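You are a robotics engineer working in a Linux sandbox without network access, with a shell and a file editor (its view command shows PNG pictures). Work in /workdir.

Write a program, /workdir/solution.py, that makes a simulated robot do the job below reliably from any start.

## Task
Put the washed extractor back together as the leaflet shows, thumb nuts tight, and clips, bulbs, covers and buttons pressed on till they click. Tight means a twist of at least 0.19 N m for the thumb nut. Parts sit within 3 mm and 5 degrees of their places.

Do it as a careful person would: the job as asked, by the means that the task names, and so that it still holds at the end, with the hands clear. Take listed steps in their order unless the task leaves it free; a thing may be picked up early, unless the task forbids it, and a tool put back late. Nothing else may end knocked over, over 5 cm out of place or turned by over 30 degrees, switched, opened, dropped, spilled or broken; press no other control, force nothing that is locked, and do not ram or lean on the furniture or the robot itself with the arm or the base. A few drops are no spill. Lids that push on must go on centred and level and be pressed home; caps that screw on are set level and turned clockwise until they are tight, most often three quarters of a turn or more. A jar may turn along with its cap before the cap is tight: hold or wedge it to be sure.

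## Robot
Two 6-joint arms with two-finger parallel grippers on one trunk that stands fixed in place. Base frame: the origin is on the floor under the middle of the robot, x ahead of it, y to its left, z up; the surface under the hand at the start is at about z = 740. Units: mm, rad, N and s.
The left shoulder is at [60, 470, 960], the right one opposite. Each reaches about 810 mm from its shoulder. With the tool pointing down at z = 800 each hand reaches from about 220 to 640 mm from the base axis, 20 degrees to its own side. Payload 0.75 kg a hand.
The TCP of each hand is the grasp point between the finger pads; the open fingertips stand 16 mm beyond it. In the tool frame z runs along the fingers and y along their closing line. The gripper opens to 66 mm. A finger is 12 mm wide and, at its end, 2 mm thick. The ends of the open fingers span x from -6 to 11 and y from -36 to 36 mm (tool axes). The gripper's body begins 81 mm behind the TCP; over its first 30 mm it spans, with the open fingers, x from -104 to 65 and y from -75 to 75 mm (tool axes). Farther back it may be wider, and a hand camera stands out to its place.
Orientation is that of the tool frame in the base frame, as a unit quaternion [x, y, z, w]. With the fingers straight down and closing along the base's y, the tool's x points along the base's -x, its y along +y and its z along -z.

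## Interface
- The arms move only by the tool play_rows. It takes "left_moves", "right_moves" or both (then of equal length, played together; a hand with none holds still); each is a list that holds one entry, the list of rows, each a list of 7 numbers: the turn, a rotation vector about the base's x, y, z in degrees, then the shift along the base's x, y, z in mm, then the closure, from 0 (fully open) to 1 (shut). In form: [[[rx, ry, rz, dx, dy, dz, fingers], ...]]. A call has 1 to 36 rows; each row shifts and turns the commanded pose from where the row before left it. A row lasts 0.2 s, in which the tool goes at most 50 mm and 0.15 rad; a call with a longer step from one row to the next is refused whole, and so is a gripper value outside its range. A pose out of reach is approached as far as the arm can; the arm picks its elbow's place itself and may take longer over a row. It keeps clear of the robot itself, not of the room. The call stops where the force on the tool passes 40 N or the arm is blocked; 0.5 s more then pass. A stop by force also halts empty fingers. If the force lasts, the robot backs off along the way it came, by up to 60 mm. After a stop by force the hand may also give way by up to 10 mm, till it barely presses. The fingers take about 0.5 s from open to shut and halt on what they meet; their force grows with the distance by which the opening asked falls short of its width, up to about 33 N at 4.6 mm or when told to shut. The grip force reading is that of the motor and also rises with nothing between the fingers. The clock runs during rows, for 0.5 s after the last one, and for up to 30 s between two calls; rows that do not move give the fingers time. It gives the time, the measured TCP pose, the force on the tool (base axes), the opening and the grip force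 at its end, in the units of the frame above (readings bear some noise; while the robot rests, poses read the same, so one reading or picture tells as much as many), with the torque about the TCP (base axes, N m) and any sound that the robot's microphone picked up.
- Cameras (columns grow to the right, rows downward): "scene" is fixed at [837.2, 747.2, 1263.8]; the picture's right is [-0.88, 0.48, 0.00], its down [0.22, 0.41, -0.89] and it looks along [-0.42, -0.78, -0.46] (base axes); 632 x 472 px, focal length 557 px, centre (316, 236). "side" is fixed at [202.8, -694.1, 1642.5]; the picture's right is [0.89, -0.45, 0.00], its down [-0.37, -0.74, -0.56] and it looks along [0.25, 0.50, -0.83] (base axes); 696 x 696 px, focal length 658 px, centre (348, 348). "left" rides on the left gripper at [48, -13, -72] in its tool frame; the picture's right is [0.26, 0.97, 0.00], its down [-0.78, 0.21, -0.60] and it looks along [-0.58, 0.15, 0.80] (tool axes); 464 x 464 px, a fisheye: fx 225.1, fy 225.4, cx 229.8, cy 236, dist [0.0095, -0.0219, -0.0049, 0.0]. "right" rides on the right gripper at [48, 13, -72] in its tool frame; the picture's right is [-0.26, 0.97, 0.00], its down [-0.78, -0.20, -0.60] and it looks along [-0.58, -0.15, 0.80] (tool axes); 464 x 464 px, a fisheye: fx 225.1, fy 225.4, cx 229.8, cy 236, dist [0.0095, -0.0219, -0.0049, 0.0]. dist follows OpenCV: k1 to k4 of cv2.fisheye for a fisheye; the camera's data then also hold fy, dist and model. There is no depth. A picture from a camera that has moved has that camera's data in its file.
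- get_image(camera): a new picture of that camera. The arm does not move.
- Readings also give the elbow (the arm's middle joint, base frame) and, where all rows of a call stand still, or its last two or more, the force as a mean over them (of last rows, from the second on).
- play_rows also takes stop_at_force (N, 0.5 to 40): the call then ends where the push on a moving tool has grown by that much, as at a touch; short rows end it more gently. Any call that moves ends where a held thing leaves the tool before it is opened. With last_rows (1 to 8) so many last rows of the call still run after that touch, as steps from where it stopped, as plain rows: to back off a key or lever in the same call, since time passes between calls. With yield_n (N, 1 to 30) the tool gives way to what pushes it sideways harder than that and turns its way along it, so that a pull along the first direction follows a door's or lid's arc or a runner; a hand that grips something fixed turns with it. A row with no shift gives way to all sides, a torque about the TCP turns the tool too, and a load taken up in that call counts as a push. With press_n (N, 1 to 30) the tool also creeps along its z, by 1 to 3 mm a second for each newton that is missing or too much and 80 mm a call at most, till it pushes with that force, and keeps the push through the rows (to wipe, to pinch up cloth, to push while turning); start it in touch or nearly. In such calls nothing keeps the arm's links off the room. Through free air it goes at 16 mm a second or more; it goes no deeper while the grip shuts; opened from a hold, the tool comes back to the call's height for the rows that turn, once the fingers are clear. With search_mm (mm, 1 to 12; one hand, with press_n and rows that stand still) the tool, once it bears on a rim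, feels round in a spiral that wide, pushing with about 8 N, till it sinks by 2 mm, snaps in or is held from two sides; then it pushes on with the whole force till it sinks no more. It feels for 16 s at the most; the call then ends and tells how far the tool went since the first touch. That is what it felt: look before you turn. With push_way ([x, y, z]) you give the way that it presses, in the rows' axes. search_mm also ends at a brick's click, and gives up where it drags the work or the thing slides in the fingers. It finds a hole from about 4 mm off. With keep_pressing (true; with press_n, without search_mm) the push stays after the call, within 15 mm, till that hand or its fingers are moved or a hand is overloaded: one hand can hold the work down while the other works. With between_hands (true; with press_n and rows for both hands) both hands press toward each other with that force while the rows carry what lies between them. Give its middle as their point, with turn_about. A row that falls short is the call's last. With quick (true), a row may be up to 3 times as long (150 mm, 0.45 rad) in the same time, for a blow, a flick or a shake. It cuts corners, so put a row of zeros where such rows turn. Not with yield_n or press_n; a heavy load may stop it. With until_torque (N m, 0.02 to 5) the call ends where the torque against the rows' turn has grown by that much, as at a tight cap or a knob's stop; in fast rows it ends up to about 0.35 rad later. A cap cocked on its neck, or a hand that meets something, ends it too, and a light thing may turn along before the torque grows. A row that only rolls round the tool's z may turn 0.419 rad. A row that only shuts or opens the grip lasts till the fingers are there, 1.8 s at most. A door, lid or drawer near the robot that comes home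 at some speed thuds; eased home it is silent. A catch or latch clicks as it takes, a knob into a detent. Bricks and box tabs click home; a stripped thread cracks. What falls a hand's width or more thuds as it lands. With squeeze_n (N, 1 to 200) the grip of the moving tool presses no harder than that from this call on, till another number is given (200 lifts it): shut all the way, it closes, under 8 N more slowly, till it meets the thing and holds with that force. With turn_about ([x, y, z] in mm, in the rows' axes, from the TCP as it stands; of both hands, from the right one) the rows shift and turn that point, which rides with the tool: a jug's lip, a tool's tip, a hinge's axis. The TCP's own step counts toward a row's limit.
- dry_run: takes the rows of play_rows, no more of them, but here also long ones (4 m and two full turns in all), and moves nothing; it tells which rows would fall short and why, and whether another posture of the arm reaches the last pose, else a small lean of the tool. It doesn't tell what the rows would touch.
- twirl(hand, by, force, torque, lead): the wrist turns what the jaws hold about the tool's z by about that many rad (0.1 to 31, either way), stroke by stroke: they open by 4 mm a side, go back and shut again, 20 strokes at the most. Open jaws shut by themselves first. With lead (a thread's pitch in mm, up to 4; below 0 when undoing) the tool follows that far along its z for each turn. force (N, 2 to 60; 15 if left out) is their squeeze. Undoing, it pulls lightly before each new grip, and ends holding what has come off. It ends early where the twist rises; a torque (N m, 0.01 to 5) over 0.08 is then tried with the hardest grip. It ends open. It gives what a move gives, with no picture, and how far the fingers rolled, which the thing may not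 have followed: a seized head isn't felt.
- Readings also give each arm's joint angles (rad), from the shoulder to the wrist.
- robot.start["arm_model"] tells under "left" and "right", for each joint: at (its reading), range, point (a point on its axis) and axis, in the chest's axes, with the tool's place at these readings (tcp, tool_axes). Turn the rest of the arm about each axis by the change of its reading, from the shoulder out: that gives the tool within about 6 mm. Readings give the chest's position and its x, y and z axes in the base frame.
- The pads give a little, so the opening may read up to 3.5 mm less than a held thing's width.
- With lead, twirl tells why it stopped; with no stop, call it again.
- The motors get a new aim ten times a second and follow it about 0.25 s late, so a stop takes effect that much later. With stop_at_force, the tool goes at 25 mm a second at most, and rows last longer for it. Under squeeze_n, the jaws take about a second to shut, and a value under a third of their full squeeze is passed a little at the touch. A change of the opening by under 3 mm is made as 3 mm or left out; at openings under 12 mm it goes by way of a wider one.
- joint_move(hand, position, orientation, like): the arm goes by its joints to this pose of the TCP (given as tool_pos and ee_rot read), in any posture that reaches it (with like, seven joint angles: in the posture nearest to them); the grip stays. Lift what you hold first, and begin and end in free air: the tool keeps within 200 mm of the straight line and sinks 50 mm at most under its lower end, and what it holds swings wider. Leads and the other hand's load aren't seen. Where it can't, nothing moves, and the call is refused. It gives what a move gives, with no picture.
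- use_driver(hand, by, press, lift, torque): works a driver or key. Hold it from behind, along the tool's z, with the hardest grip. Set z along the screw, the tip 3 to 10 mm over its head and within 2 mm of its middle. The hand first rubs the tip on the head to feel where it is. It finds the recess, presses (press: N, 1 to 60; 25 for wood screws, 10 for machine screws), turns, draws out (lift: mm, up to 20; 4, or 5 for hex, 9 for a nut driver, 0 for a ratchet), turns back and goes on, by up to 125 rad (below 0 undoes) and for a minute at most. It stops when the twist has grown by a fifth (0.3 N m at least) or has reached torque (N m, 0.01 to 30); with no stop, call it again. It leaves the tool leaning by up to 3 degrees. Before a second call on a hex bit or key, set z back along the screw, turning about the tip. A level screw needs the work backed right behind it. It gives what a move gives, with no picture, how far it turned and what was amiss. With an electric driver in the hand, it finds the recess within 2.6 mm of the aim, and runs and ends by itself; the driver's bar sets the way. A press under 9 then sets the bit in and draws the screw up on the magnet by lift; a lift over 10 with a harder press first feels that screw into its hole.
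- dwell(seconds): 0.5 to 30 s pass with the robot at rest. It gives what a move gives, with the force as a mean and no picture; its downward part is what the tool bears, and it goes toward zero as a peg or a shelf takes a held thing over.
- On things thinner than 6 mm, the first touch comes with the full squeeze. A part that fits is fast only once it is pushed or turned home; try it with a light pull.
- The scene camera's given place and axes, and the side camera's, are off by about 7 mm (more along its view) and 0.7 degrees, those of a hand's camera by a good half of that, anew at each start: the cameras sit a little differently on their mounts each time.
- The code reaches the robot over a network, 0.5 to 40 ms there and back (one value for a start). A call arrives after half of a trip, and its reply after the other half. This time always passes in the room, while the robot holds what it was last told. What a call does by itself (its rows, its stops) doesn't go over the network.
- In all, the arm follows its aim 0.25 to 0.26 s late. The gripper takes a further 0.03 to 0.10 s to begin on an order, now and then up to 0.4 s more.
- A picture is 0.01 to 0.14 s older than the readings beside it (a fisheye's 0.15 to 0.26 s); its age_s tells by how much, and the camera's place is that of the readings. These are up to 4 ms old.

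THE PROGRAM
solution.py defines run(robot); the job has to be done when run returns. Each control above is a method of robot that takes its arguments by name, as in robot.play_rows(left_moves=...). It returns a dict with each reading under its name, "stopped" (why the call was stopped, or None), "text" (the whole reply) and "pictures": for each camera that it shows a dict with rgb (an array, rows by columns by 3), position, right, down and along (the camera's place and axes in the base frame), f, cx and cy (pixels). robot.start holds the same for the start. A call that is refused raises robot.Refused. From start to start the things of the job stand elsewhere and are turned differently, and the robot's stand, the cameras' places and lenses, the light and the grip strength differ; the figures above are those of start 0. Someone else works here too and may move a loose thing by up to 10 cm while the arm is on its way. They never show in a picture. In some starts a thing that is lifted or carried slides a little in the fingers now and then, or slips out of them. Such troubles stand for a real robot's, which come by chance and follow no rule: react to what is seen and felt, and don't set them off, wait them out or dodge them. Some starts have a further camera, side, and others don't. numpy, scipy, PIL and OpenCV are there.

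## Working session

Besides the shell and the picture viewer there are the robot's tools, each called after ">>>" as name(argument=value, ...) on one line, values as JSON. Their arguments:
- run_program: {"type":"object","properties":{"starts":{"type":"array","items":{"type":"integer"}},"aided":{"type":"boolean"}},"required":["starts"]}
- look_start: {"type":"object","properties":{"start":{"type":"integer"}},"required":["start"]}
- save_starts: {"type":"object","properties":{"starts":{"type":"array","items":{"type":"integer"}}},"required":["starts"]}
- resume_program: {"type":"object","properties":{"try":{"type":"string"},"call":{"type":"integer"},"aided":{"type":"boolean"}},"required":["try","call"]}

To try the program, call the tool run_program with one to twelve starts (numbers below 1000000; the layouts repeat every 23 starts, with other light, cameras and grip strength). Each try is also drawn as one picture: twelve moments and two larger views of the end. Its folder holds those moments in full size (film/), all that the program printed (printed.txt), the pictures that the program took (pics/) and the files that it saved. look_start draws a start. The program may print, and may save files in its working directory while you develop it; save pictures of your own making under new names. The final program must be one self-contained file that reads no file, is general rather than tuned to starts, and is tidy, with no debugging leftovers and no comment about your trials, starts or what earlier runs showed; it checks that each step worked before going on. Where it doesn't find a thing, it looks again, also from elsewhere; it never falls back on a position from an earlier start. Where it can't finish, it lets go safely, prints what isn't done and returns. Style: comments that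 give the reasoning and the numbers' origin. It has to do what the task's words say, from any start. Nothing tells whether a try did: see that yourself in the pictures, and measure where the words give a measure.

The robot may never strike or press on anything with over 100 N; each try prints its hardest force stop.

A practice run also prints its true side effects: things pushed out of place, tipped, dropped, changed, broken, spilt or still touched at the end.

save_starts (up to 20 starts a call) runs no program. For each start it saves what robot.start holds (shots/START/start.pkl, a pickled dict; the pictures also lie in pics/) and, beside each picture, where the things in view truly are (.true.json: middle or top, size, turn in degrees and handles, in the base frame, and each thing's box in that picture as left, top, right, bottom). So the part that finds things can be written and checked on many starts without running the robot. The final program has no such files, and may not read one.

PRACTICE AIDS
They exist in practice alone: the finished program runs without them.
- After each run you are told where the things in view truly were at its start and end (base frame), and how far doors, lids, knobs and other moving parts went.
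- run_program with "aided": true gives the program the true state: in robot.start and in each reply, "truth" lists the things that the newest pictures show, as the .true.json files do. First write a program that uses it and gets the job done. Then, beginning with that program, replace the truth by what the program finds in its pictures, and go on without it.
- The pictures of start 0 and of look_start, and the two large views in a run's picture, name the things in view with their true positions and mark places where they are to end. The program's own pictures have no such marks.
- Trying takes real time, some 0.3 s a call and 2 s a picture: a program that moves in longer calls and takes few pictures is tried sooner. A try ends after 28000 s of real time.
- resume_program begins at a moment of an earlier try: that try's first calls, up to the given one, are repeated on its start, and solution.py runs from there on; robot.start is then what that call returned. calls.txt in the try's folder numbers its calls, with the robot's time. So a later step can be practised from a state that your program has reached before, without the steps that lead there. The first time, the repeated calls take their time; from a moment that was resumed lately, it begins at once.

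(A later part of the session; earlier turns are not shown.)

```bash
cd /workdir && cat src/35_parts.py
```

```text
# ----------------------------------------------------------------------------------------------
# The loose parts. Sizes are measured in the hand cameras' pictures; a part's origin is the middle
# of its foot.
# ----------------------------------------------------------------------------------------------

TRAY_FLOOR = 4.0
# Tones: mixes of red, green and blue in which a part is lighter than what lies round it. Those
# that sum to zero are blind to shadows.
YELLOWISH, REDDISH, GREENISH, BLUISH, TEAL = (1, 0, -1), (1, -1, 0), (-0.5, 1, -0.5), (0, -1, 1), (-1, 0.5, 0.5)
DARK, LIGHT, GREYISH = (-0.33, -0.33, -0.33), (1, 0, 0), (1, -0.5, 0)


class Kind:
    """solids: its shape; marks: edges on its upper side; face: points where it has its colour
    (red, green and blue in shares of 300); contrast: its tone against the table or a tray, in
    log units; period: the turn after which it looks the same, 0 if it is round."""

    def __init__(self, name, solids, marks, face, colour, tone, contrast, period=0.0, plain=()):
        self.name, self.solids, self.marks, self.face = name, [*solids, *plain], marks, face[:, :3]
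        self.colour, self.tone, self.contrast, self.period = np.array(colour), tone, contrast, period
        self.toned, self.plain = solids, plain  # the plain solids have another colour
        self.rims = np.vstack([s.rim(z) for s in self.solids for z in (s.low, s.high)])
        self.height, self.radius = self.rims[:, 2].max(), np.hypot(*self.rims[:, :2].T).max()

    def edges(self, picture, things=(), toned=True):
        """For a Fit: the outline, in the part's tone or in any change of colour, and the marks."""
        def in_view(T):
            eye = apply(inverse(T), picture.pose[:3, 3])
            groups = [(outline(self.toned, self.plain, eye), self.tone if toned else None)]
            groups += [(outline(self.plain, self.toned, eye), None)] if self.plain else []
            groups += [(marks[marks[:, 2] < eye[2] - 15], tone) for marks, tone in self.marks]
            return [(E[picture.unhidden(apply(T, E[:, :3]), things)], tone) for E, tone in groups if len(E)]

        return in_view

    def evidence(self, picture, edges, T, shifts):
        """For each shift of the part at T: how many of its edge samples show their contrast, and
        how many are in view."""
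        shown = count = np.zeros(len(shifts))
        for samples, tone in edges(T):
            strength, free = picture.strengths(T, samples, shifts, tone, self.contrast)
            shown, count = shown + (free * strength).sum(1), count + free.sum(1)
        return shown, count

    def locate(self, picture, edges, guesses, shifts, fit, odds=None):
        """The best fit from the places where the edges show best; edge fitting alone would catch
        on a mesh or a tray's rim. `fit` refines a pose; `odds` tells how much support an unlikely
        one has to have beyond the others."""
        def score(T, shifts=np.zeros((1, 3))):
            shown, count = self.evidence(picture, edges, T, shifts)
            return shown - (0.35 + (odds(T) if odds else 0)) * count

        scores = [score(T, shifts) for T in guesses]
        fits = [fit(shifted(guesses[i], shifts[scores[i].argmax()])) for i in np.argsort([-s.max() for s in scores])[:3]]
        return max(fits, key=lambda f: score(f.pose)[0] + 0.5 * f.support * f.count)

    def clearness(self, picture, edges, fit):
        """From 0 to 1: how well a fit's edges lie on those of the picture, and show their
        contrast. A mesh frays a third of them."""
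        shown, count = self.evidence(picture, edges, fit.pose, np.zeros((1, 3)))
        frayed = any(tone is MESH for _, tone in self.marks)
        return float(min(1, fit.support * min(1, shown[0] / max(0.85 * count[0], 1)) * (1.45 if frayed else 1)))

    def likeness(self, picture, T, things=()):
        """From 0 to 1: how well the colour fits."""
        spots = apply(T, self.face)
        spots = spots[picture.sees(spots, things)]
        if len(spots) < 3:
            return 0.0
        colour = np.median(picture.sample(picture.raw, picture.pixels(spots)), 0) / picture.cast + 1e-3
        if norm(self.colour - 100) < 10 and (colour.mean() < 2.2 * picture.black) != (self.tone is DARK):
            return 0.0  # black parts are up to 1.7 times as light as the fingers, grey ones 2.8 times or more
        allowed = 7 + 0.2 * norm(self.colour - 100)
        return float(np.exp(-0.5 * (norm(300 * colour / colour.sum() - self.colour) / allowed) ** 2))


def button(name, colour, tone, contrast):
    return Kind(name + " button", [Cylinder(10, 0, 18)], [(circle(0, 0, 18, 10), None)], circle(0, 0, 18, 4), colour, tone, contrast)


EARS = [(0, -65), (0, 65)]
SPOKES = np.vstack([line(rot_z(a) @ (20, side, 3), rot_z(a) @ (50, side, 3)) for a in np.arange(8) * 45 * DEG for side in (-1.3, 1.3)])
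IMPELLER = Kind("impeller", [Cylinder(50, 0, 28)], [(np.vstack([circle(0, 0, 28, 41, 5), circle(0, 0, 18, 11), circle(0, 0, 18, 3.2)]), None)],
                circle(0, 0, 28, 45), (63, 93, 143), BLUISH, 0.3)
GUARD = Kind("guard", [Cylinder(57, 0, 3), Cylinder(10, 3, 20)] + [Cylinder(11, 0, 3, *e) for e in EARS],
             [(np.vstack([circle(0, 0, 20, 10)] + [circle(*e, 3, 3.4) for e in EARS]), None)], circle(0, 0, 20, 5), (101, 100, 99), REDDISH, 0.12, np.pi)
CHARCOAL = Kind("charcoal filter", [Box(34, 55, 0, 8), Box(4, 19.5, 8, 23)], [(rectangle(0, 0, 8, 29.3, 50.5), MESH)], rectangle(0, 0, 8, 22, 42), (97, 98, 105), DARK, 0.7, np.pi)
GREASE = Kind("grease filter", [Box(40, 55, 0, 5), Box(4, 22, 5, 22)], [(rectangle(0, 0, 5, 34.7, 49.9), MESH)], rectangle(0, 0, 5, 26, 42), (97, 99, 104), GREYISH, 0.15, np.pi)
CUP = Kind("grease cup", [Box(30.2, 17.1, 27, 30.5, corner=6.5), Box(28.3, 16.7, 0, 27, corner=6.5)],
           [(hole(Box(27.4, 14.1, 0, 0, corner=2.5).rim(31.8)), LIGHT)], rectangle(0, 0, 30, 27, 14), (150, 100, 50), YELLOWISH, 0.6, np.pi)
NUT = Kind("thumb nut", [Cylinder(12.4, 3.5, 15), Cylinder(7.5, 0, 3.5)], [(hole(circle(0, 0, 15, 3.15)), LIGHT), (circle(0, 0, 15, 12.4), None)], circle(0, 0, 15, 7.5), (134, 112, 54), YELLOWISH, 0.6)
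CLIP = Kind("clip", [Cylinder(14.5, 0, 2.5), Cylinder(7.8, 2.5, 19)], [], circle(0, 0, 19, 4), (97, 98, 105), DARK, 0.6)
BULB = Kind("bulb", [Cylinder(8.1, 9.4, 24.3), Cylinder(6.7, 24.3, 26.6), Cylinder(5.2, 26.6, 28.8)], [(circle(0, 0, 28.8, 5), None)],
            np.vstack([circle(0, 0, z, 3) for z in (15, 21)]), (122, 112, 66), YELLOWISH, 0.4, plain=[Cylinder(6.1, 0, 9.4)])
COVER = Kind("lamp cover", [Cylinder(21.5, 0, 35)], [(circle(0, 0, 35, 21.5), None)], circle(0, 0, 35, 12), (96, 100, 104), LIGHT, 0.25)
BUTTONS = {"red": button("red", (182, 61, 57), REDDISH, 0.7), "green": button("green", (82, 141, 77), GREENISH, 0.35),
           "yellow": button("yellow", (145, 123, 33), YELLOWISH, 0.9)}
PALE = (GUARD, GREASE, COVER, *BUTTONS.values())  # their tone doesn't tell them from the body
COUNTS = {IMPELLER: 1, GUARD: 1, CHARCOAL: 2, GREASE: 2, CUP: 1, NUT: 3, CLIP: 2, BULB: 2, COVER: 2, **{b: 1 for b in BUTTONS.values()}}


def aligned(kind, T, like):
    """Of the poses in which the part looks as at T, the one turned most nearly like another."""
    D = T[:3, :3].T @ like[:3, :3]
    spin = np.arctan2(D[1, 0] - D[0, 1], D[0, 0] + D[1, 1])
    return T @ pose(rot_z(spin - wrap(spin, kind.period) if kind.period else spin))


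class Sighting:
    def __init__(self, kind, T, merit):
        self.kind, self.pose, self.merit = kind, T, merit
        self.misfit = None  # a seat in which it wouldn't click

    @property
    def middle(self):
        return apply(self.pose, (0, 0, self.kind.height / 2))


def is_lying(T):
    return bool(abs(T[2, 2]) < 0.5)


def lying(kind, middle, yaw, floor):
    """A round part on its side, its top toward yaw; its x points down."""
    R = rot_z(yaw) @ rot_y(np.pi / 2)
    return pose(R, np.array([*middle[:2], floor + kind.radius]) - R[:, 2] * kind.height / 2)


def floor_under(picture, middle, radius):
    """The trays are teal; the table is grey."""
    ring = circle(middle[0], middle[1], TABLE, radius + 4)[:, :3]
    colour = picture.sample(picture.raw, picture.pixels(ring[picture.sees(ring)])) / picture.cast
    return TABLE + TRAY_FLOOR * (len(colour) > 0 and np.mean(colour[:, 1] > 1.11 * colour[:, 0]) > 0.4)


class PlanView:
    """A picture laid on a level plane a little over the table, in logs of its colours."""
    STEP = 2.5

    def __init__(self, picture, height, around, span, things):
        self.grid = level_grid(around[:2] - span, around[:2] + span, TABLE + height, self.STEP)
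        uv = picture.pixels(self.grid)
        self.logs = np.log(picture.sample(picture.raw, uv) / picture.cast + 15)
        self.free = picture.sample(picture.free, uv).astype(np.float32)
        for solids, T in things:
            back = inverse(T)
            self.free.flat[hidden(solids, apply(back, self.grid.reshape(-1, 3)), apply(back, picture.pose[:3, 3]))] = 0

    def blobs(self, kind, mix):
        """Places and turns at which a band just inside the part's footprint is lighter in a mix
        of the colours than a band just outside."""
        skip = 2 if kind.radius > 40 else 1
        tone, free = (self.logs @ np.array(mix, np.float32))[::skip, ::skip], self.free[::skip, ::skip].copy()
        best, turn = np.zeros_like(tone), np.zeros_like(tone)
        for yaw, bands in footprints(kind, skip * self.STEP):
            means = []
            for band in bands:
                total, share = (cv2.filter2D(a, -1, band, borderType=cv2.BORDER_CONSTANT) for a in (tone * free, free))
                means.append(np.where(share > 0.5, total / np.maximum(share, 0.5), np.nan))
            score = np.nan_to_num(means[0] - means[1]) / kind.contrast
            best, turn = np.maximum(best, score), np.where(score > best, yaw, turn)
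        peaks = np.argwhere((best > 0.45) & (best == cv2.dilate(best, np.ones((9, 9)))))
        return [(self.grid[skip * i, skip * j], turn[i, j]) for i, j in sorted(peaks, key=lambda ij: -best[tuple(ij)])[:6]]


@functools.cache
def footprints(kind, step):
    half, out = step * np.ceil((kind.radius + 9) / step), []
    window = level_grid((-half, -half), (half + 1, half + 1), 0, step)
    for yaw in np.arange(0, kind.period + 1e-3, 10 * DEG)[:18]:
        off = np.min([s.beside(window.reshape(-1, 3) @ rot_z(yaw)) for s in kind.solids], 0).reshape(window.shape[:2])
        out.append((yaw, [(band / band.sum()).astype(np.float32) for band in ((off < -1) & (off > -7), (off > 3) & (off < 9))]))
    return out


def spread_out(span, step, first, second):
    """Shifts on a round grid in the plane of two directions."""
    a, b = np.mgrid[-span:span + 0.01:step, -span:span + 0.01:step].reshape(2, -1, 1)
    return (a * first + b * second)[np.hypot(a, b)[:, 0] <= span]


def way_up(T):
    """The normal of the plane on which a part rests."""
    return UP if is_lying(T) else T[:3, 2]


def fit_resting(picture, kind, guess, things, span=0.0, turns=(0,), leeway=1.0):
    """Fit a part that rests on a level surface, whose height is known to a millimetre or two, or
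    leans on something. It may lie so many mm from the guess, turned by about one of these degrees.
    Where the part is expected, its colour gets some leeway."""
    spins, middle = kind.period > 0 or is_lying(guess), apply(guess, (0, 0, kind.height / 2))
    edges = kind.edges(picture, things, kind is not GUARD and not (kind in PALE and middle[2] > TABLE + 30))
    rise, tip = (2.0, 3 * DEG) if way_up(guess)[2] < np.cos(2.5 * DEG) else (1.2, 0.3 * DEG)

    def fit(T):
        return Fit(picture, T, edges, (4, 3, 2) if span else (7, 4, 3, 2), T, [10, 10, rise, tip, tip, (20 if spins else 0.1) * DEG], doubt=0.3)

    guesses = [turned(guess, from_rotvec(a * DEG * way_up(guess)), middle) for a in (turns if spins else (0,))]
    best = kind.locate(picture, edges, guesses, spread_out(span, 1.5, *np.eye(3)[:2]), fit) if span else fit(guess)
    in_view = picture.sees(apply(best.pose, kind.rims[:, :3]), things).mean()
    return Sighting(kind, best.pose, kind.clearness(picture, edges, best) * min(1, leeway * kind.likeness(picture, best.pose, things)) * min(1, 1.3 * in_view))


def guard_spin(picture, T, things):
    """By how much the guard is turned about its axis against T; the pads let it spin on its round
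    knob. From near by, its spokes help the ears to tell."""
    def edges(S):
        return GUARD.edges(picture, things, False)(S) + [(SPOKES[picture.unhidden(apply(S, SPOKES[:, :3]), [(GUARD.solids[1:2], S), *things])], None)]

    def fit(S):
        return Fit(picture, S, edges, (4, 3, 2, 2), S, [2, 2, 2, 2 * DEG, 2 * DEG, 3 * DEG], doubt=0.3)

    spins = [T @ pose(rot_z(a * DEG)) for a in range(-30, 31, 2)]
    return gap(T, GUARD.locate(picture, edges, spins, spread_out(3, 1, *T[:3, :2].T), fit, lambda S: 0.1 * abs(gap(T, S)[5])).pose)[5]


def fit_held(picture, kind, guess, pad, body, pushed):
    """Fit a part between the pads. It can slide there and pivot about their closing line, but
    hardly move otherwise; it is taken to have stayed as it was unless the picture says it hasn't.
    A small part pivots only when it is pushed, and its outline tells only a wide angle."""
    things = [(BODY, body)]
    if kind is CHARCOAL:  # a dark well's rim and ledge look just like its outline
        picture = picture.without([apply(body, rectangle(*well, z, half, 57.15)[:, :3]) for well in WELLS for z, half in ((0, 42), (-7, 36))])
    edges, axes, wide = kind.edges(picture, things, kind not in PALE), picture.tool[:3, :3], kind.radius > 25

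    def fit(T, slide=3.0, pivot=4.0 if wide else 1.0):
        return Fit(picture, T, edges, (4, 3, 2, 2), T, [slide, 0.7, slide, 0.7 * DEG, pivot * DEG, 1.2 * DEG], axes, doubt=0.3)

    def odds(T):
        return 5 * norm(gap(guess, T)[3:]) / kind.radius

    if kind is GUARD:
        guess = guess @ pose(rot_z(guard_spin(picture, guess, things)))
    still = fit(guess, 1.0, 2.5 if wide else 1.0)
    if still.support > 0.88:
        return still
    angles = range(-48, 49, 4) if wide else [a for a in range(-48, 49, 6) if a == 0 or pushed and abs(a) > 15]
    pivots = [turned(guess, from_rotvec(axes[:, 1] * a * DEG), pad) for a in angles]
    moved = kind.locate(picture, edges, pivots, spread_out(10.5, 1.5, axes[:, 0], axes[:, 2]), fit, odds)
    return moved if moved.support > still.support + 0.07 + odds(moved.pose) else still


def detect(picture, kinds, around, span, things):
    """The parts of these kinds that the picture shows within a span of a place, each with a merit."""
    out, plans = [], {}
    for kind in kinds:
        height = 5 if kind.solids[0].high < 10 else 18 if kind.solids[0].high >= 28 else 10
        if height not in plans:
            plans[height] = PlanView(picture, height, around, span, things)
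        mixes = [kind.tone] + [LIGHT] * (kind is GUARD)  # on the grey table it differs in lightness alone
        for middle, yaw in (blob for mix in mixes for blob in plans[height].blobs(kind, mix)):
            floor = floor_under(picture, middle, kind.radius)
            upright = pose(rot_z(yaw), [*middle[:2], floor])
            if kind is BULB:  # the blob is its glass alone
                guesses = [(lying(kind, middle, 0, floor), 6, range(0, 360, 20)), (upright, 9, (0,))]
            else:  # the cup is so tall and the guard so open that their blobs tell little
                guesses = [(upright, *{CUP: (12, range(0, 180, 12)), GUARD: (6, range(0, 180, 9))}.get(kind, (0, (0,))))]
            out += [fit_resting(picture, kind, T, things, off, turns) for T, off, turns in guesses if kind.likeness(picture, T, things) > 0.05]
    for sighting in out:  # on its side, seen from its end, a bulb looks much as if it stood
        sighting.merit *= 0.65 if sighting.kind is BULB and not is_lying(sighting.pose) else 1
    return [s for s in out if s.merit > 0.25]
```

```bash
cd /workdir && cat src/80_carry.py
```

```text
# ----------------------------------------------------------------------------------------------
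# Handling one part
# ----------------------------------------------------------------------------------------------

class Setback(Exception):
    """Something didn't work out; the hands are empty and the step can be planned anew."""


class GiveUp(Exception):
    """The job can't be finished."""


class Carry:
    """One move of a part: picked up, brought along, and set down or put into its seat."""

    def __init__(self, job, part, move):
        self.job, self.scene, self.part, self.kind = job, job.scene, part, part.kind
        self.move, self.arm, self.seat = move, move.arm, move.seat
        self.body = job.scene.body  # as this arm sees it, which makes up for the errors of its readings
        self.hold = None  # the part's pose in the tool frame
        self.bias = np.zeros(3)  # added to the aim after the part has caught on one side of its seat
        self.pushed = False  # whether it has been pushed against something

    # ---- taking

    def find(self, span):
        """Look for the loose part within so many mm of where it was last seen, then round about."""
        part, picture, things = self.part, self.arm.look(), self.scene.things(self.part)
        turns = [a + b for a in range(-20, 21, 10) for b in (0, 180)] if is_lying(part.pose) else range(-10, 11, 5)
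        seen = fit_resting(picture, self.kind, part.pose, things, span, turns, leeway=3)
        if seen.merit < 0.6:
            others = [p for p in self.scene.loose if p is not part and p.kind is self.kind]
            near = [s for s in detect(picture, [self.kind], part.middle, 160, things) if s.merit > 0.45 and not any(overlap(s, p) for p in others)]
            seen = max([seen, *near], key=lambda s: s.merit)
        before, now = part.pose, aligned(self.kind, seen.pose, part.pose)
        note(self.arm, picture, "find", (self.kind, seen.pose), merit=seen.merit, moved=gap(before, now))
        if seen.merit < 0.35:
            self.arm.failed.append(self.move.pick.tool)
            self.job.lose(part, part.middle, "isn't where it was")
        part.pose = now
        if norm(gap(before, now) * [1, 1, 1, 60, 60, 60]) > 14:
            raise Setback(f"the {self.kind.name} has moved")

    def pick(self):
        arm, part, grip = self.arm, self.part, self.move.pick
        aim, away = inverse(part.pose) @ grip.tool, way_up(part.pose)
        arm.preset(grip.opening)
        self.job.travel(arm, raised(grip.tool, 75))
        self.find(12)
        arm.line(shifted(part.pose @ aim, 28 * away))
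        arm.settle(shifted(part.pose @ aim, 28 * away), PAD, 3.0, 1)
        self.find(6)
        self.close_on(part.pose @ aim)
        self.taken_at = arm.pose
        arm.line(raised(arm.pose, 26))
        self.check_hold()

    def take_in_place(self, z):
        """Grip the part where it stands in its seat, at this height."""
        arm, grip = self.arm, self.move.pick
        arm.preset(grip.opening)
        self.job.travel(arm, raised(grip.tool, 35))
        seen = self.inspect(z)
        tool = self.body @ self.seat.at(z) @ inverse(self.move.goal) @ grip.tool
        arm.steer(raised(tool, 15), PAD)
        try:
            self.close_on(tool, self.body @ self.seat.at(z))
        except Setback:
            if seen is None and self.part in self.scene.loose:
                self.job.lose(self.part, apply(tool, PAD), "isn't in its seat")
            raise

    def close_on(self, tool, T=None):
        """Grip the part, which is at T or where it was last seen."""
        arm, grip = self.arm, self.move.pick
        arm.steer(tool, PAD)
        arm.settle(tool, PAD, 1.0, 3)
        straightened = turned(self.part.pose if T is None else T, rot_z(grip.askew), apply(tool, PAD))
        self.hold = inverse(tool) @ straightened
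        self.hold[[0, 2], 3] = (inverse(arm.pose) @ straightened)[[0, 2], 3]  # the pads centre it along y
        missed = norm(apply(tool, PAD) - apply(arm.pose, PAD))
        if missed < 5:
            if abs(grip.askew) > 20 * DEG:
                arm.shut(6)  # a hard squeeze would shoot it out before it has turned
            arm.shut()
        note(arm, None, "grip", off=gap(tool, arm.pose), missed=missed, width=arm.width, want=grip.width)
        if missed >= 5 or not -5 < arm.width - grip.width < 2 + 12 * abs(grip.askew):  # the pads give by up to 3.5 mm
            arm.failed.append(grip.tool)
            self.let_go(grip.opening)
            raise Setback(f"no good grip on the {self.kind.name}")

    def check_hold(self):
        if self.arm.width < 0.5 * self.move.pick.width:
            self.job.lose(self.part, apply(self.arm.pose, PAD), "slipped out")

    def let_go(self, opening):
        """Open and rise clear, so that the fingers may close again on their way."""
        arm = self.arm
        arm.relax()
        note(arm, None, "eased", F=arm.force)
        arm.open(opening)
        clear = raised(arm.pose, 35)
        arm.line(clear)
        note(arm, None, "rose", off=arm.pose[:3, 3] - clear[:3, 3])
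        if arm.pose[2, 3] < clear[2, 3] - 12:
            arm.line(clear)

    # ---- carrying

    def bring(self, tool):
        self.job.travel(self.arm, tool, apply(self.hold, self.kind.rims[::3, :3]), self.part)
        self.check_hold()

    def look(self, at_body=True):
        """The part's pose in the fingers and the body's, from one picture; gives the angle by
        which the part has pivoted since the last look."""
        picture, before = self.arm.look(), self.hold
        fit = fit_held(picture, self.kind, picture.tool @ before, apply(picture.tool, PAD), self.body, self.pushed)
        self.hold = inverse(picture.tool) @ fit.pose
        turn = to_rotvec(self.hold[:3, :3] @ before[:3, :3].T)
        note(self.arm, picture, "sight", (self.kind, fit.pose), held=fit.support, slid=np.r_[apply(self.hold @ inverse(before), PAD) - PAD, turn], w=self.arm.width)
        if at_body:
            self.see_body(picture, fit.pose)
        return abs(turn[1])

    def see_body(self, picture, T):
        """Take the body's pose from a picture in which the part is at T."""
        seen = self.job.see_body(picture, [(self.kind.solids, T)] + self.scene.covers(self.part))
        self.body = self.body if seen is None else seen

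    def allows(self, tool):
        """Whether the hand can get to a pose that differs from the planned one."""
        points = hand_cloud(round(self.move.pick.width))[0]
        return self.arm.kin.spare(tool) >= 0 and self.scene.obstacles(self.part).room(apply(tool, points), -1) >= 0

    def set_down(self, planned, goal, opening):
        """Leave the part at a resting place; level, if the hand can lean as that needs."""
        arm, middle = self.arm, (0, 0, self.kind.height / 2)
        self.bring(raised(planned, 30))
        self.look(at_body=False)
        tool = aligned(self.kind, goal, planned @ self.hold) @ inverse(self.hold)
        if not self.allows(tool):
            tool = shifted(planned, apply(goal, middle) - apply(planned @ self.hold, middle))
            tool = raised(tool, apply(goal, self.kind.rims[:, :3])[:, 2].min() - apply(tool @ self.hold, self.kind.rims[:, :3])[:, 2].min())
        arm.steer(raised(tool, 8), PAD)
        arm.settle(raised(tool, 8), PAD, 2.0, 1)
        for _ in range(2):  # a little too low, so that the part doesn't drop when the fingers open
            if arm.force[2] < 10:
                arm.steer(raised(tool, -2), PAD)
        note(arm, None, "rest", off=gap(tool, arm.pose), lean=np.degrees(gap(planned, tool)[3:]))
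        self.check_hold()
        self.part.pose = shifted(goal, (apply(arm.pose @ self.hold, middle) - apply(goal, middle)) * [1, 1, 0])
        self.let_go(opening)

    # ---- fitting

    def tool_at(self, z):
        seat = shifted(self.body @ self.seat.at(z), self.bias)
        return aligned(self.kind, seat, self.move.place.tool @ self.hold) @ inverse(self.hold)

    def offset(self):
        """The foot's offset from the seat's axis and its height over the top face, by the readings."""
        return (inverse(self.body @ self.seat.at(0)) @ self.arm.pose @ self.hold)[:3, 3]

    def aim(self, z, within=None, tries=0):
        if self.arm.steer(self.tool_at(z), self.hold[:3, 3], rest=2):
            self.arm.settle(self.tool_at(z), self.hold[:3, 3], within, tries)
        self.check_hold()

    def lower(self, depth):
        """Go down step by step, steering, till the part is at a depth or stops; tells which."""
        z, stalls = self.offset()[2], 0
        while z > depth + 1.5 and stalls < 2:  # once, it may just be the shoulder that sticks
            before, aim = z, max(z - (10 if z < self.seat.mouth - 11 else 5), depth - 1.5)
            self.aim(aim)
            z = self.offset()[2]
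            note(self.arm, None, "lower", at=self.offset())
            stalls += before - z < min(2.5, 0.5 * (before - aim))
        return z < depth + self.seat.slop

    def caught(self):
        """Whether the part has caught on one side of its seat. The hand doesn't feel that, as the
        part pivots in the fingers. The next aim is then nearer to the other side."""
        wide = self.kind.radius > 25
        if not (wide or self.pushed) or self.look() < (2.5 if wide else 12) * DEG:
            return False
        away = (self.arm.pose @ self.hold)[:3, 2] * [1, 1, 0]
        self.bias = self.bias + 1.5 * wide * away / (norm(away) + 1e-9)
        return True

    def offer(self, insist):
        """From over the seat, put the part in; tells whether it went in. Unless told to insist,
        a part that stands on the very mouth isn't pushed."""
        arm, seat = self.arm, self.seat
        depth = seat.rest + self.move.place.lift
        self.aim(seat.mouth + 3, 0.8, 5)
        note(arm, None, "offered", at=self.offset(), bias=self.bias)
        self.lower(max(depth, seat.mouth - 5))
        if self.caught() or (self.offset()[2] > seat.mouth - 1.5 and not insist):
            return False
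        if self.kind in (NUT, COVER) or not self.lower(depth):  # these two go in by so little that a catch doesn't show
            self.pushed |= self.offset()[2] > seat.mouth - 3
            arm.feel(3)
            self.check_hold()
            note(arm, None, "searched", at=self.offset())
            if self.offset()[2] < seat.mouth - 3:
                self.lower(depth)
        if self.clicked:
            return True
        if self.caught():
            return False
        if not self.is_in(depth) and self.offset()[2] < seat.mouth - 3:  # it may merely have slid in the fingers
            self.look()
        return self.is_in(depth)

    def is_in(self, depth):
        off = self.offset()
        return self.seat.depth - 4 < off[2] < depth + self.seat.slop and norm(off[:2]) < 4.5

    def draw_out(self):
        """Lift the part for another try; tells whether it came. A nut that has taken the thread
        doesn't, and more than some 15 mm of pull would drag the body along."""
        arm, low = self.arm, self.offset()[2]
        if self.kind is NUT and low < self.seat.mouth - 3:
            arm.line(raised(arm.pose, 15), rest=3)
            if self.offset()[2] < low + 2:
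                arm.line(raised(arm.pose, -10))
                return False
        arm.line(raised(arm.pose, self.seat.mouth + 30 - self.offset()[2]))
        return True

    def insert(self):
        """Tells whether the part went into its seat."""
        arm, seat = self.arm, self.seat
        self.bring(self.tool_at(seat.mouth + 30))
        arm.sounds, deepest = "", seat.rest + self.move.place.lift
        for attempt in range(3 if self.kind is NUT else 5):  # a nut works loose in the fingers
            if attempt and not self.draw_out():
                return True
            self.look()
            if self.allows(self.tool_at(deepest)):
                self.aim(seat.mouth + 12, 2.0, 3)
                if self.kind is CHARCOAL:  # so near the well, too little of it can be told from the rim
                    self.see_body(arm.look(), arm.pose @ self.hold)
                else:
                    self.look()
            if not self.allows(self.tool_at(deepest)):
                break
            if self.offer(insist=attempt > 0):
                return True
        arm.failed.append(self.move.place.tool)
        return False

    @property
    def clicked(self):
        return self.arm.sounds.endswith("snap")

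    @property
    def popped_another(self):
        return "pop" in self.arm.sounds.replace("snappop", "")

    def press_home(self):
        """Push fits take up to 30 N; the joints' friction eats a few. A part that bears on a rim
        doesn't yield to force, so it is eased round before the hardest push."""
        for force in (20, 27, 33):
            if force > 30 and not self.clicked:
                self.arm.relax()
                self.arm.feel(3)
            if not self.clicked:
                self.arm.press(force)
                note(self.arm, None, "pressed", by=force, at=self.offset(), F=self.arm.force, w=self.arm.width)

    def inspect(self, z):
        """See the part in its seat, at about this height; gives the height seen, or None if the
        part doesn't sit there."""
        picture, kind, seat = self.arm.look(), self.kind, self.seat
        self.see_body(picture, self.body @ seat.at(z))
        guess, things = self.body @ seat.at(z), [(BODY, self.body)] + self.scene.covers(self.part)
        play = 2.5 if kind.period else 1
        fit = Fit(picture, guess, kind.edges(picture, things, kind not in PALE), (6, 4, 3, 2), guess, [play, play, 4, 0.01, 0.01, 0.02], doubt=0.3)
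        askew = kind is GUARD and abs(guard_spin(picture, guess, things)) > 6 * DEG  # its ears then lie beside the studs
        height = (inverse(self.body) @ fit.pose)[2, 3]
        note(self.arm, picture, "inspect", (kind, fit.pose), self.body, at=gap(guess, fit.pose)[:3], want=float(z), sup=fit.support, n=fit.count, truth=guess)
        return height if fit.support > 0.4 and not askew else None


class Screwing(Carry):
    """Turning a thumb nut down, stroke by stroke. Its thread has a pitch of 1 mm and six turns;
    it is tight some 15 degrees after it has come down. The fingers then slip on it at about
    0.35 N m, so a stroke too many does no harm."""
    FIRM = 0.27  # N m; the joints' friction alone reads up to 0.22

    def __init__(self, job, nut, sweep, seat, z):
        super().__init__(job, nut, Move(sweep.arm, Grip(0, None, 0), Grip(0, None, 0), None, seat))
        self.sweep, self.z, self.heading, self.turned = sweep, z, sweep.high, 0.0
        self.hold = inverse(raised(grasp(NUT, 0, sweep.tilt), 2))  # the fingertips stay clear of the guard's ears

    def tool(self, heading, lift=0.0):
        return pose(rot_z(heading * DEG), apply(self.body, (*self.seat.place, self.z + lift))) @ inverse(self.hold)

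    def turn_to(self, heading, lift, push=0):
        path = [self.tool(h, lift) for h in np.linspace(self.heading, heading, int(abs(heading - self.heading) / 8) + 2)[1:]]
        self.arm.follow(path, forces=[-push * UP] * len(path) if push else None)
        self.heading = heading

    def twist(self):
        """The torque on the hand about the nut's axis, N m."""
        arm = self.arm
        lever = (arm.pose[:3, 3] - apply(self.body, (*self.seat.place, 0))) / 1000
        return arm.reply[arm.name + "_wrist_torque"][2] + np.cross(lever, arm.force)[2]

    def stroke(self, high, low, lift):
        """Go back to one heading, so many mm over the nut, and turn it clockwise to another. Gives
        the twist that is left at the end, or None if the fingers didn't have the nut."""
        arm, twist = self.arm, None
        self.turn_to(high, lift)
        if not lift and norm(self.offset() - self.z * UP) > 12:  # a fingertip may have caught in the guard
            lift = 30
            arm.line(raised(arm.pose, lift))
        seen = self.inspect(self.z)
        if seen is not None:
            self.z = np.clip(0.7 * self.z + 0.3 * seen, self.seat.depth, self.seat.rest)
        if lift:
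            arm.steer(self.tool(high, 14), PAD)
        arm.settle(self.tool(high), PAD, 0.8, 3)
        arm.settle(self.tool(high), PAD, 2.0, 4)
        before = self.offset() - self.z * UP
        if norm(before[:2]) < 3.5 and abs(before[2]) < 4:
            arm.shut()
            if seen is None and arm.width < NUT.radius:
                self.let_go(Sweep.OPENING)
                self.job.lose(self.part, apply(arm.pose, PAD), "has come off its stud")
            if self.holds_nut:
                loose = self.turned < 0.3  # the hand strays by up to 5 mm, enough to lift a loose nut off its stud
                self.z = max(self.seat.depth, self.z - (high - low) / 360)
                self.turn_to(low, -1, push=4 * loose)
                twist = self.twist() if self.holds_nut else None
                if loose:
                    note(arm, None, "pushed", after=self.offset() - self.z * UP, F=arm.force)
                    arm.relax()
            note(arm, None, "stroke", by=high - low, z=float(self.z), before=before, after=self.offset(), twist=twist, F=arm.force, w=arm.width)
            arm.open(Sweep.OPENING, 2)
        note(arm, None, "free" if twist is not None else "MISS", twist=self.twist(), before=before)
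        return twist

    @property
    def holds_nut(self):
        return abs(self.arm.width - 2 * NUT.radius) < 4

    def tighten(self):
        """Tells whether the nut ended down and tight. Strokes are short near the end, where the
        hand would otherwise roll off the nut."""
        sweep, turns = self.sweep, self.z - self.seat.depth
        self.arm.preset(Sweep.OPENING)
        self.job.travel(self.arm, self.tool(sweep.high, 30))
        middle, lift, firm, misses = (sweep.high + sweep.low) / 2, 30, 0, 0.0
        while firm < 3 and self.turned < turns + 1.5 and misses < 4:
            half = min(sweep.high - middle, max(22.5, 180 * (turns - 0.4 - self.turned)))
            twist = self.stroke(middle + half, middle - half, lift)
            lift, misses = (30, misses + 1) if twist is None else (0, max(0, misses - 0.5))
            if twist is not None:
                self.turned += half / 180
                firm += self.turned > turns - 0.4 and twist > self.FIRM
        self.let_go(Sweep.OPENING)
        note(self.arm, None, "TIGHT", turned=float(self.turned), firm=firm, misses=misses, z=float(self.z))
        if misses < 4 and self.z < self.seat.depth + 1.5:
            return True
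        self.arm.failed.append(self.tool(middle))
        return False


class Pulling(Carry):
    """Sliding the body over the table by the knob of its guard."""

    def slide(self, shift):
        """The arm is too soft to follow a line under load, so the force that it takes is fed
        forward, and corrected by how far each step gets."""
        arm, way, force = self.arm, shift / norm(shift), 12.0
        self.take_in_place(self.seat.depth)
        start, width = arm.pose, arm.width
        for _ in range(int(norm(shift) / 2) + 10):
            gone = (arm.pose[:3, 3] - start[:3, 3]) @ way
            if gone > norm(shift) - 3 or arm.width < width - 2 or arm.pose[2, 3] > start[2, 3] + 5:
                break  # there, or the fingers are coming off the knob
            ahead = shifted(start, (gone + 20) * way)
            target = shifted(ahead, 0.7 * (arm.pose[:3, 3] - ahead[:3, 3]) * [1, 1, 0])
            arm.drive([arm.kin.solve(target)], 0, [force * way])
            step = (arm.pose[:3, 3] - start[:3, 3]) @ way - gone
            note(arm, None, "pull", force=force, step=step, off=arm.pose[:3, 3] - start[:3, 3], turn=np.degrees(gap(start, arm.pose)[3:]), F=arm.force, w=arm.width)
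            force = np.clip(force + 0.4 * (5 - step), 0, 30)
        arm.relax()
        self.scene.body = shifted(self.body, gone * way)
        if gone < norm(shift) - 10:
            arm.failed.append(start)
        self.let_go(self.move.pick.opening)
        self.job.find_body(arm)
```

```bash
cd /workdir && cat src/90_job.py
```

```text
# ----------------------------------------------------------------------------------------------
# The job
# ----------------------------------------------------------------------------------------------

CRUISE = TABLE + BODY_HEIGHT + 62  # over the lamp covers, with room for the arm's sag
WORK_WIDTH = 560  # to either side; the trays end about there, and a wall stands 160 mm farther out
NO_LOAD = np.zeros((0, 3))


def route(arm, goal, points, obstacles):
    """Up, across over everything and down again; nearer to the shoulder if the leaflet is in the way."""
    def lifted(T, back=0):
        T = shifted(T, -back * toward(arm.kin.bearing(T[:3, 3])))
        return arm.within_reach(raised(T, max(0, CRUISE - apply(T, points)[:, 2].min())), 2)

    def upright(T):
        return lifted(pose(tool_axes(heading_of(T), 0), arm.kin.shoulder + arm.kin.wrist(T) - arm.kin.hand * UP))

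    best, start = None, arm.pose
    for straighten, back in itertools.product((False, True), (0, 50, 110, 180)):
        ends = [lifted(start, back), lifted(goal, back)]
        stops = [lifted(start), ends[0], *map(upright, ends[:2 * straighten]), ends[1], lifted(goal)]
        across = [lifted(T) for A, B in zip(stops, stops[1:]) if norm(gap(A, B)) > 0.01 for T in arm.kin.swing(A, B)]
        flaws = sum((arm.kin.solve(T)[4] < 10 * DEG) + (obstacles.room(apply(T, points), 12) < 0) for T in across)
        if best is None or flaws < best[0]:
            best = flaws, arm.kin.straight(start, stops[0], 35) + across + arm.kin.straight(stops[-1], goal, 35)
        if not flaws:
            break
    return best[1]


class Job:
    def __init__(self, robot):
        self.robot, self.scene = robot, None
        self.arms = [Arm(robot, name) for name in ("left", "right")]
        self.to_do = [list(seats) for seats in STEPS]
        self.home = None  # where the body stood at first
        self.search_from = None  # where to begin looking for a part that has gone missing

    # ---- moving about

    def go(self, arm, goal, load=NO_LOAD, skip=None):
        points = np.vstack([hand_cloud(max(round(arm.width), 30))[0], load])
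        for _ in range(3):
            arrived = arm.follow(route(arm, arm.within_reach(goal, 0), points, self.scene.obstacles(skip)))
            if "robot's body" in arm.reply["text"]:  # the arm keeps clear of the trunk by itself, and won't rise so near it
                arm.line(shifted(arm.pose, (30, 0, 10)))
            elif arrived or (skip and arm.dropped):
                return

    def stand_clear(self, arms):
        for arm in arms:
            if not arm.parked:
                self.go(arm, arm.parking)

    def travel(self, arm, goal, load=NO_LOAD, skip=None):
        """Only one arm is over the work at a time."""
        self.stand_clear(other for other in self.arms if other is not arm)
        self.go(arm, goal, load, skip)

    # ---- looking

    def look_round(self):
        body = locate_body(self.arms, self.robot)
        if body is None:
            raise GiveUp("the extractor isn't to be seen")
        pictures, body = survey(self.arms, body)
        leaflet = find_leaflet(pictures, body)
        things = [(BODY, body), (LEAFLET, leaflet)]
        parts = pool([s for picture in pictures for s in look_at_all(picture, COUNTS, things)], COUNTS)
        self.scene = Scene(body, leaflet, Ground(pictures, things + [(p.kind.solids, p.pose) for p in parts]), parts)
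        self.home = self.search_from = body[:3, 3]

    def see_body(self, picture, things):
        """The body's pose in a picture, or None. It may have been pushed along, so the scene follows."""
        scene = self.scene
        fit = fit_body(picture, scene.body, [3] * 3 + [0.4 * DEG] * 3, (7, 4, 3, 2, 2), things)
        for guesses in (lambda: [scene.body], lambda: [pose(T[:3, :3], [*T[:2, 3], scene.body[2, 3]]) for T in body_guesses(picture)]):
            if fit.support < 0.55:
                wide = search_body(picture, guesses(), things)
                fit = wide if wide.support > max(0.55, fit.support + 0.15) and wide.count > 0.5 * fit.count else fit
        off = gap(scene.body, fit.pose) * [1, 1, 0, 0, 0, 1]
        note(None, None, "body", sup=fit.support, n=fit.count, off=gap(scene.body, fit.pose))
        if fit.support < 0.5 or fit.count < 20:
            return None
        scene.body = scene.body @ small(off * (1 if norm(off) > 6 else 0.5))  # a few mm may be this arm's own error
        return fit.pose

    def look_down(self, spot, arm=None):
        """A picture from over a spot, by the nearer arm unless one is named."""
        spot = spot.clip((280, -WORK_WIDTH, 0), (np.inf, WORK_WIDTH, np.inf))
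        arm = arm or self.nearer_arm(spot)
        arm.preset(FULL_OPENING)
        bearing, tilt = arm.kin.bearing(spot), np.interp(norm((spot - arm.kin.shoulder)[:2]), (500, 700), (0, 25)) * DEG
        views, obstacles = [arm.within_reach(pose(tool_axes(bearing, tilt), spot - back * toward(bearing))) for back in range(0, 160, 15)], self.scene.obstacles()
        self.travel(arm, next((T for T in views if obstacles.room(apply(T, hand_cloud(FULL_OPENING)[0]), 12) >= 0), views[0]))
        return arm.look()

    def nearer_arm(self, spot):
        return min(self.arms, key=lambda arm: norm(spot - arm.kin.shoulder))

    def find_body(self, first):
        """After a slide: look at the body from well over it, with one arm and if need be the other."""
        for arm, height in itertools.product(sorted(self.arms, key=lambda arm: arm is not first), (100, 170)):
            picture = self.look_down(self.scene.body[:3, 3] + [-30, 0, height], arm)
            if any(self.see_body(picture, self.scene.covers()) is not None for _ in range(2)):
                note(arm, picture, "found", None, self.scene.body)
                return
        raise GiveUp("the extractor isn't to be seen")

    def lose(self, part, place, how):
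        self.scene.loose.remove(part)
        self.search_from = place
        raise Setback(f"the {part.kind.name} {how}")

    def search(self):
        """Look for missing parts from spot to spot, first where one was lost."""
        scene, examined = self.scene, []
        centre, self.search_from = self.home if self.search_from is None else self.search_from, None
        spots = sorted(level_grid((330, -WORK_WIDTH), (640, WORK_WIDTH + 1), TABLE + 160, 140).reshape(-1, 3), key=lambda p: norm((p - centre)[:2]))
        for spot in [np.array([*centre[:2], TABLE + 160])] + spots:
            if not scene.missing():
                return
            picture = self.look_down(spot)
            found = pool(look_at_all(picture, scene.missing(), scene.things()), scene.missing(), scene.loose)
            note(None, picture, "search", found and (found[0].kind, found[0].pose), found=[(s.kind.name, s.pose[:3, 3].round().tolist(), round(float(s.merit), 2)) for s in found])
            scene.loose += [s for s in found if s.merit > 0.8]
            for kind in scene.missing():
                if kind is not COVER:  # its colour is that of the body, the table and the leaflet
                    self.examine(kind, picture, examined)
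            scene.loose += pool(found, scene.missing(), scene.loose)

    def examine(self, kind, picture, examined):
        """Look from both sides at the blots of a picture that may be a fallen part of this kind;
        twice at most at each, and at a dozen in all."""
        scene, relief = self.scene, Relief(self.scene)
        first = Traces(picture, kind, scene, relief)
        for place in first.blots(kind)[:3]:
            earlier = [norm(place - p) < 25 for k, p in examined if k is kind]
            if kind in scene.missing() and sum(earlier) < 2 and len(earlier) < 12 and abs(place[1]) < WORK_WIDTH + 80:
                examined.append((kind, place))
                arm = self.nearer_arm(place)
                out = toward(arm.kin.bearing(place))
                over = np.array([*place[:2], max(place[2] + 75, TABLE + 125)]) + 15 * out
                pictures = [self.look_down(over + side * np.cross(UP, out), arm) for side in (45, -45)]
                part = fallen_part(kind, pictures, [first] + [Traces(p, kind, scene, relief) for p in pictures], scene, relief, place)
                scene.loose += [part] if part else []

    # ---- working

    def advance(self, seats):
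        """One move toward filling these seats."""
        scene, kind = self.scene, seats[0].kind
        if self.search_from is not None or kind in scene.missing():
            self.search()
        for part, seat in itertools.product(scene.loose, seats):
            home = scene.body @ seat.at(seat.rest)
            if part.kind is kind and coincide(home, aligned(kind, part.pose, home)):  # it has fallen into place, or come loose there
                if seat.rest > seat.depth:
                    self.make_fast(self.take_again(part, seat))
                return self.tick_off(part, seat)
        chosen = choose(scene, self.arms, seats)
        if cost_of(chosen and chosen[1]) > 150 and self.pull_nearer():
            return
        if cost_of(chosen and chosen[1]) > 200:
            chosen = make_room(scene, self.arms, seats, cost_of(chosen and chosen[1])) or chosen
        if not chosen:
            if kind not in scene.missing() and self.push_back():  # the pulled body may be what hems the part in
                return
            raise GiveUp(f"no {kind.name} is in sight and in reach")
        self.carry_out(*chosen)

    def carry_out(self, part, move):
        note(move.arm, None, "MOVE", (part.kind, None), at=part.pose[:3, 3], tilts=np.array([tilt_of(move.pick.tool), tilt_of(move.place.tool)]), cost=move.cost, to="seat" if move.seat else move.goal[:3, 3])
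        carry = Carry(self, part, move)
        carry.pick()
        if not move.seat:
            return carry.set_down(move.place.tool, move.goal, move.place.opening)
        if not carry.insert():
            carry.set_down(carry.taken_at, part.pose, move.pick.opening)
            raise Setback(f"the {part.kind.name} doesn't go in")
        self.make_fast(carry)
        self.tick_off(part, move.seat)

    def tick_off(self, part, seat):
        self.scene.loose.remove(part)
        self.scene.fitted.append(seat.filled())
        next(seats for seats in self.to_do if seat in seats).remove(seat)

    def reopen(self, kind, place):
        """Put a part that has come loose in its seat back on the list."""
        scene = self.scene
        step, seat = next((k, seat) for k, seats in enumerate(STEPS) for seat in seats if seat.kind is kind and norm(seat.place - place) < 1)
        scene.fitted.remove(next(part for part in scene.fitted if part.kind is kind and coincide(part.pose, seat.filled().pose)))
        scene.loose.append(Sighting(kind, scene.body @ seat.at(seat.rest), 1.0))
        self.to_do[step].append(seat)

    def make_fast(self, carry):
        """Press home or tighten a part that is in its seat. One that doesn't get fast is taken
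        again, and put in anew unless it merely has to be pressed from a better side."""
        part, seat, clicks = carry.part, carry.seat, carry.kind in CLICKING
        for attempt in range(6):
            twins = [twin for seats in self.to_do if seat in seats for twin in seats if twin is not seat]
            if attempt == 3 and clicks and twins and self.take_out(part, seat, twins[0]):  # parts that look alike needn't fit alike
                part.misfit = seat
                raise Setback(f"the {part.kind.name} doesn't click in this seat")
            if attempt:
                carry = self.take_again(part, seat)
                if attempt > clicks:
                    carry.arm.failed.append(carry.move.pick.tool)
                    if not carry.insert():
                        carry.lower(seat.rest)
            if clicks:
                carry.press_home()
            carry.let_go(carry.move.place.opening)
            height = carry.inspect(seat.rest)
            part.pose = self.scene.body @ seat.at(seat.rest)
            if part.kind is COVER and carry.popped_another:  # that was its bulb, which is pressed again with the cover off
                self.reopen(BULB, seat.place)
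                self.take_out(part, seat, seat)
                raise Setback("a bulb has come loose")
            sits = carry.clicked if clicks else height is not None and height < seat.rest + 9
            if sits and (part.kind is not NUT or self.screw_down(part, seat)):
                return
        raise GiveUp(f"the {part.kind.name} doesn't get fast")

    def take_again(self, part, seat):
        move = grip_in_place(self.scene, self.arms, part.kind, seat)
        if not move:
            raise GiveUp(f"the {part.kind.name} can't be taken again")
        note(move.arm, None, "AGAIN", tilt=tilt_of(move.pick.tool))
        carry = Carry(self, part, move)
        carry.arm.sounds = ""
        carry.take_in_place(seat.rest)
        return carry

    def take_out(self, part, seat, next_seat):
        """Put a part from its seat on the table, in reach of the next; tells whether it could be."""
        aside = Planner(self.scene, self.arms, part, next_seat).relayed([(BODY, self.scene.body)])
        if aside:
            note(aside.arm, None, "OUT", to=aside.goal[:3, 3], tilts=np.array([tilt_of(aside.pick.tool), tilt_of(aside.place.tool)]))
            carry = Carry(self, part, Move(aside.arm, aside.pick, aside.pick, part.pose, seat))
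            carry.take_in_place(seat.rest)
            carry.draw_out()
            carry.set_down(aside.place.tool, aside.goal, aside.place.opening)
        return bool(aside)

    def screw_down(self, nut, seat):
        """Tighten a nut; tells whether it has taken the thread."""
        z = seat.rest
        for _ in range(3):
            sweep = best_sweep(self.scene, self.arms, nut, seat)
            if not sweep:
                break
            note(sweep.arm, None, "SWEEP", tilt=sweep.tilt, by=sweep.high - sweep.low, cost=sweep.cost)
            screwing = Screwing(self, nut, sweep, seat, z)
            if screwing.tighten():
                return True
            if screwing.turned > 3 and screwing.z > seat.rest - 1.5:
                return False
            z = screwing.z
        raise GiveUp("a thumb nut doesn't get tight")

    def slide_body(self, shift):
        """Put aside what stands in the body's way and slide it along; tells whether that could be done."""
        scene = self.scene
        if not grip_in_place(scene, self.arms, GUARD, GUARD_SEAT, shift):
            return False
        for part in in_lane(scene.loose, scene.body, shift):
            aside = put_aside(scene, self.arms, part, [(BODY, T) for T in lane(scene.body, 1.15 * shift)])
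            if not aside:
                return False
            self.carry_out(part, aside)
        note(None, None, "SLIDE", shift=shift)
        guard = next(part for part in scene.fitted if part.kind is GUARD)
        Pulling(self, guard, grip_in_place(scene, self.arms, GUARD, GUARD_SEAT, shift)).slide(shift)
        note(None, None, "slid", off=scene.body[:3, 3] - self.home, yaw=yaw_of(scene.body) / DEG)
        return True

    def pull_nearer(self):
        """Once a nut holds the guard, the body can be pulled by its knob; tells whether it was."""
        if sum(part.kind is NUT for part in self.scene.fitted) < 2:
            return False
        shift = way_to_pull(self.scene, self.arms, self.to_do)
        return shift is not None and self.slide_body(shift)

    def push_back(self):
        """Slide the body to where it stood; tells whether it was slid. It may end 50 mm from
        there, and half of that is left as a margin."""
        way = (self.home - self.scene.body[:3, 3]) * [1, 1, 0]
        return norm(way) > 25 and self.slide_body(way * (1 - 6 / norm(way)))

    def tidy_up(self):
        for _ in range(5):
            try:
                if not self.push_back():
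                    break
            except Setback as reason:
                print("trying again:", reason)
        if norm(self.home - self.scene.body[:3, 3]) > 45:
            raise GiveUp("the extractor isn't back in its place")

    def fill(self, seats):
        for _ in range(8 + 4 * len(seats)):
            try:
                self.advance(next(filter(None, self.to_do)))  # an earlier step may have come undone
            except Setback as reason:
                print("trying again:", reason)
                note(None, None, "SETBACK", why=reason)
            if not seats:
                return
        raise GiveUp(f"too many setbacks with the {seats[0].kind.name}")


def run(robot):
    job = Job(robot)
    try:
        job.look_round()
        for seats in job.to_do:
            job.fill(seats)
        job.tidy_up()
        print("the extractor is together")
    except GiveUp as reason:
        print(f"stopped: {reason}; not done:", ", ".join(seat.kind.name for seats in job.to_do for seat in seats))
    if job.scene:
        job.stand_clear(job.arms)
```

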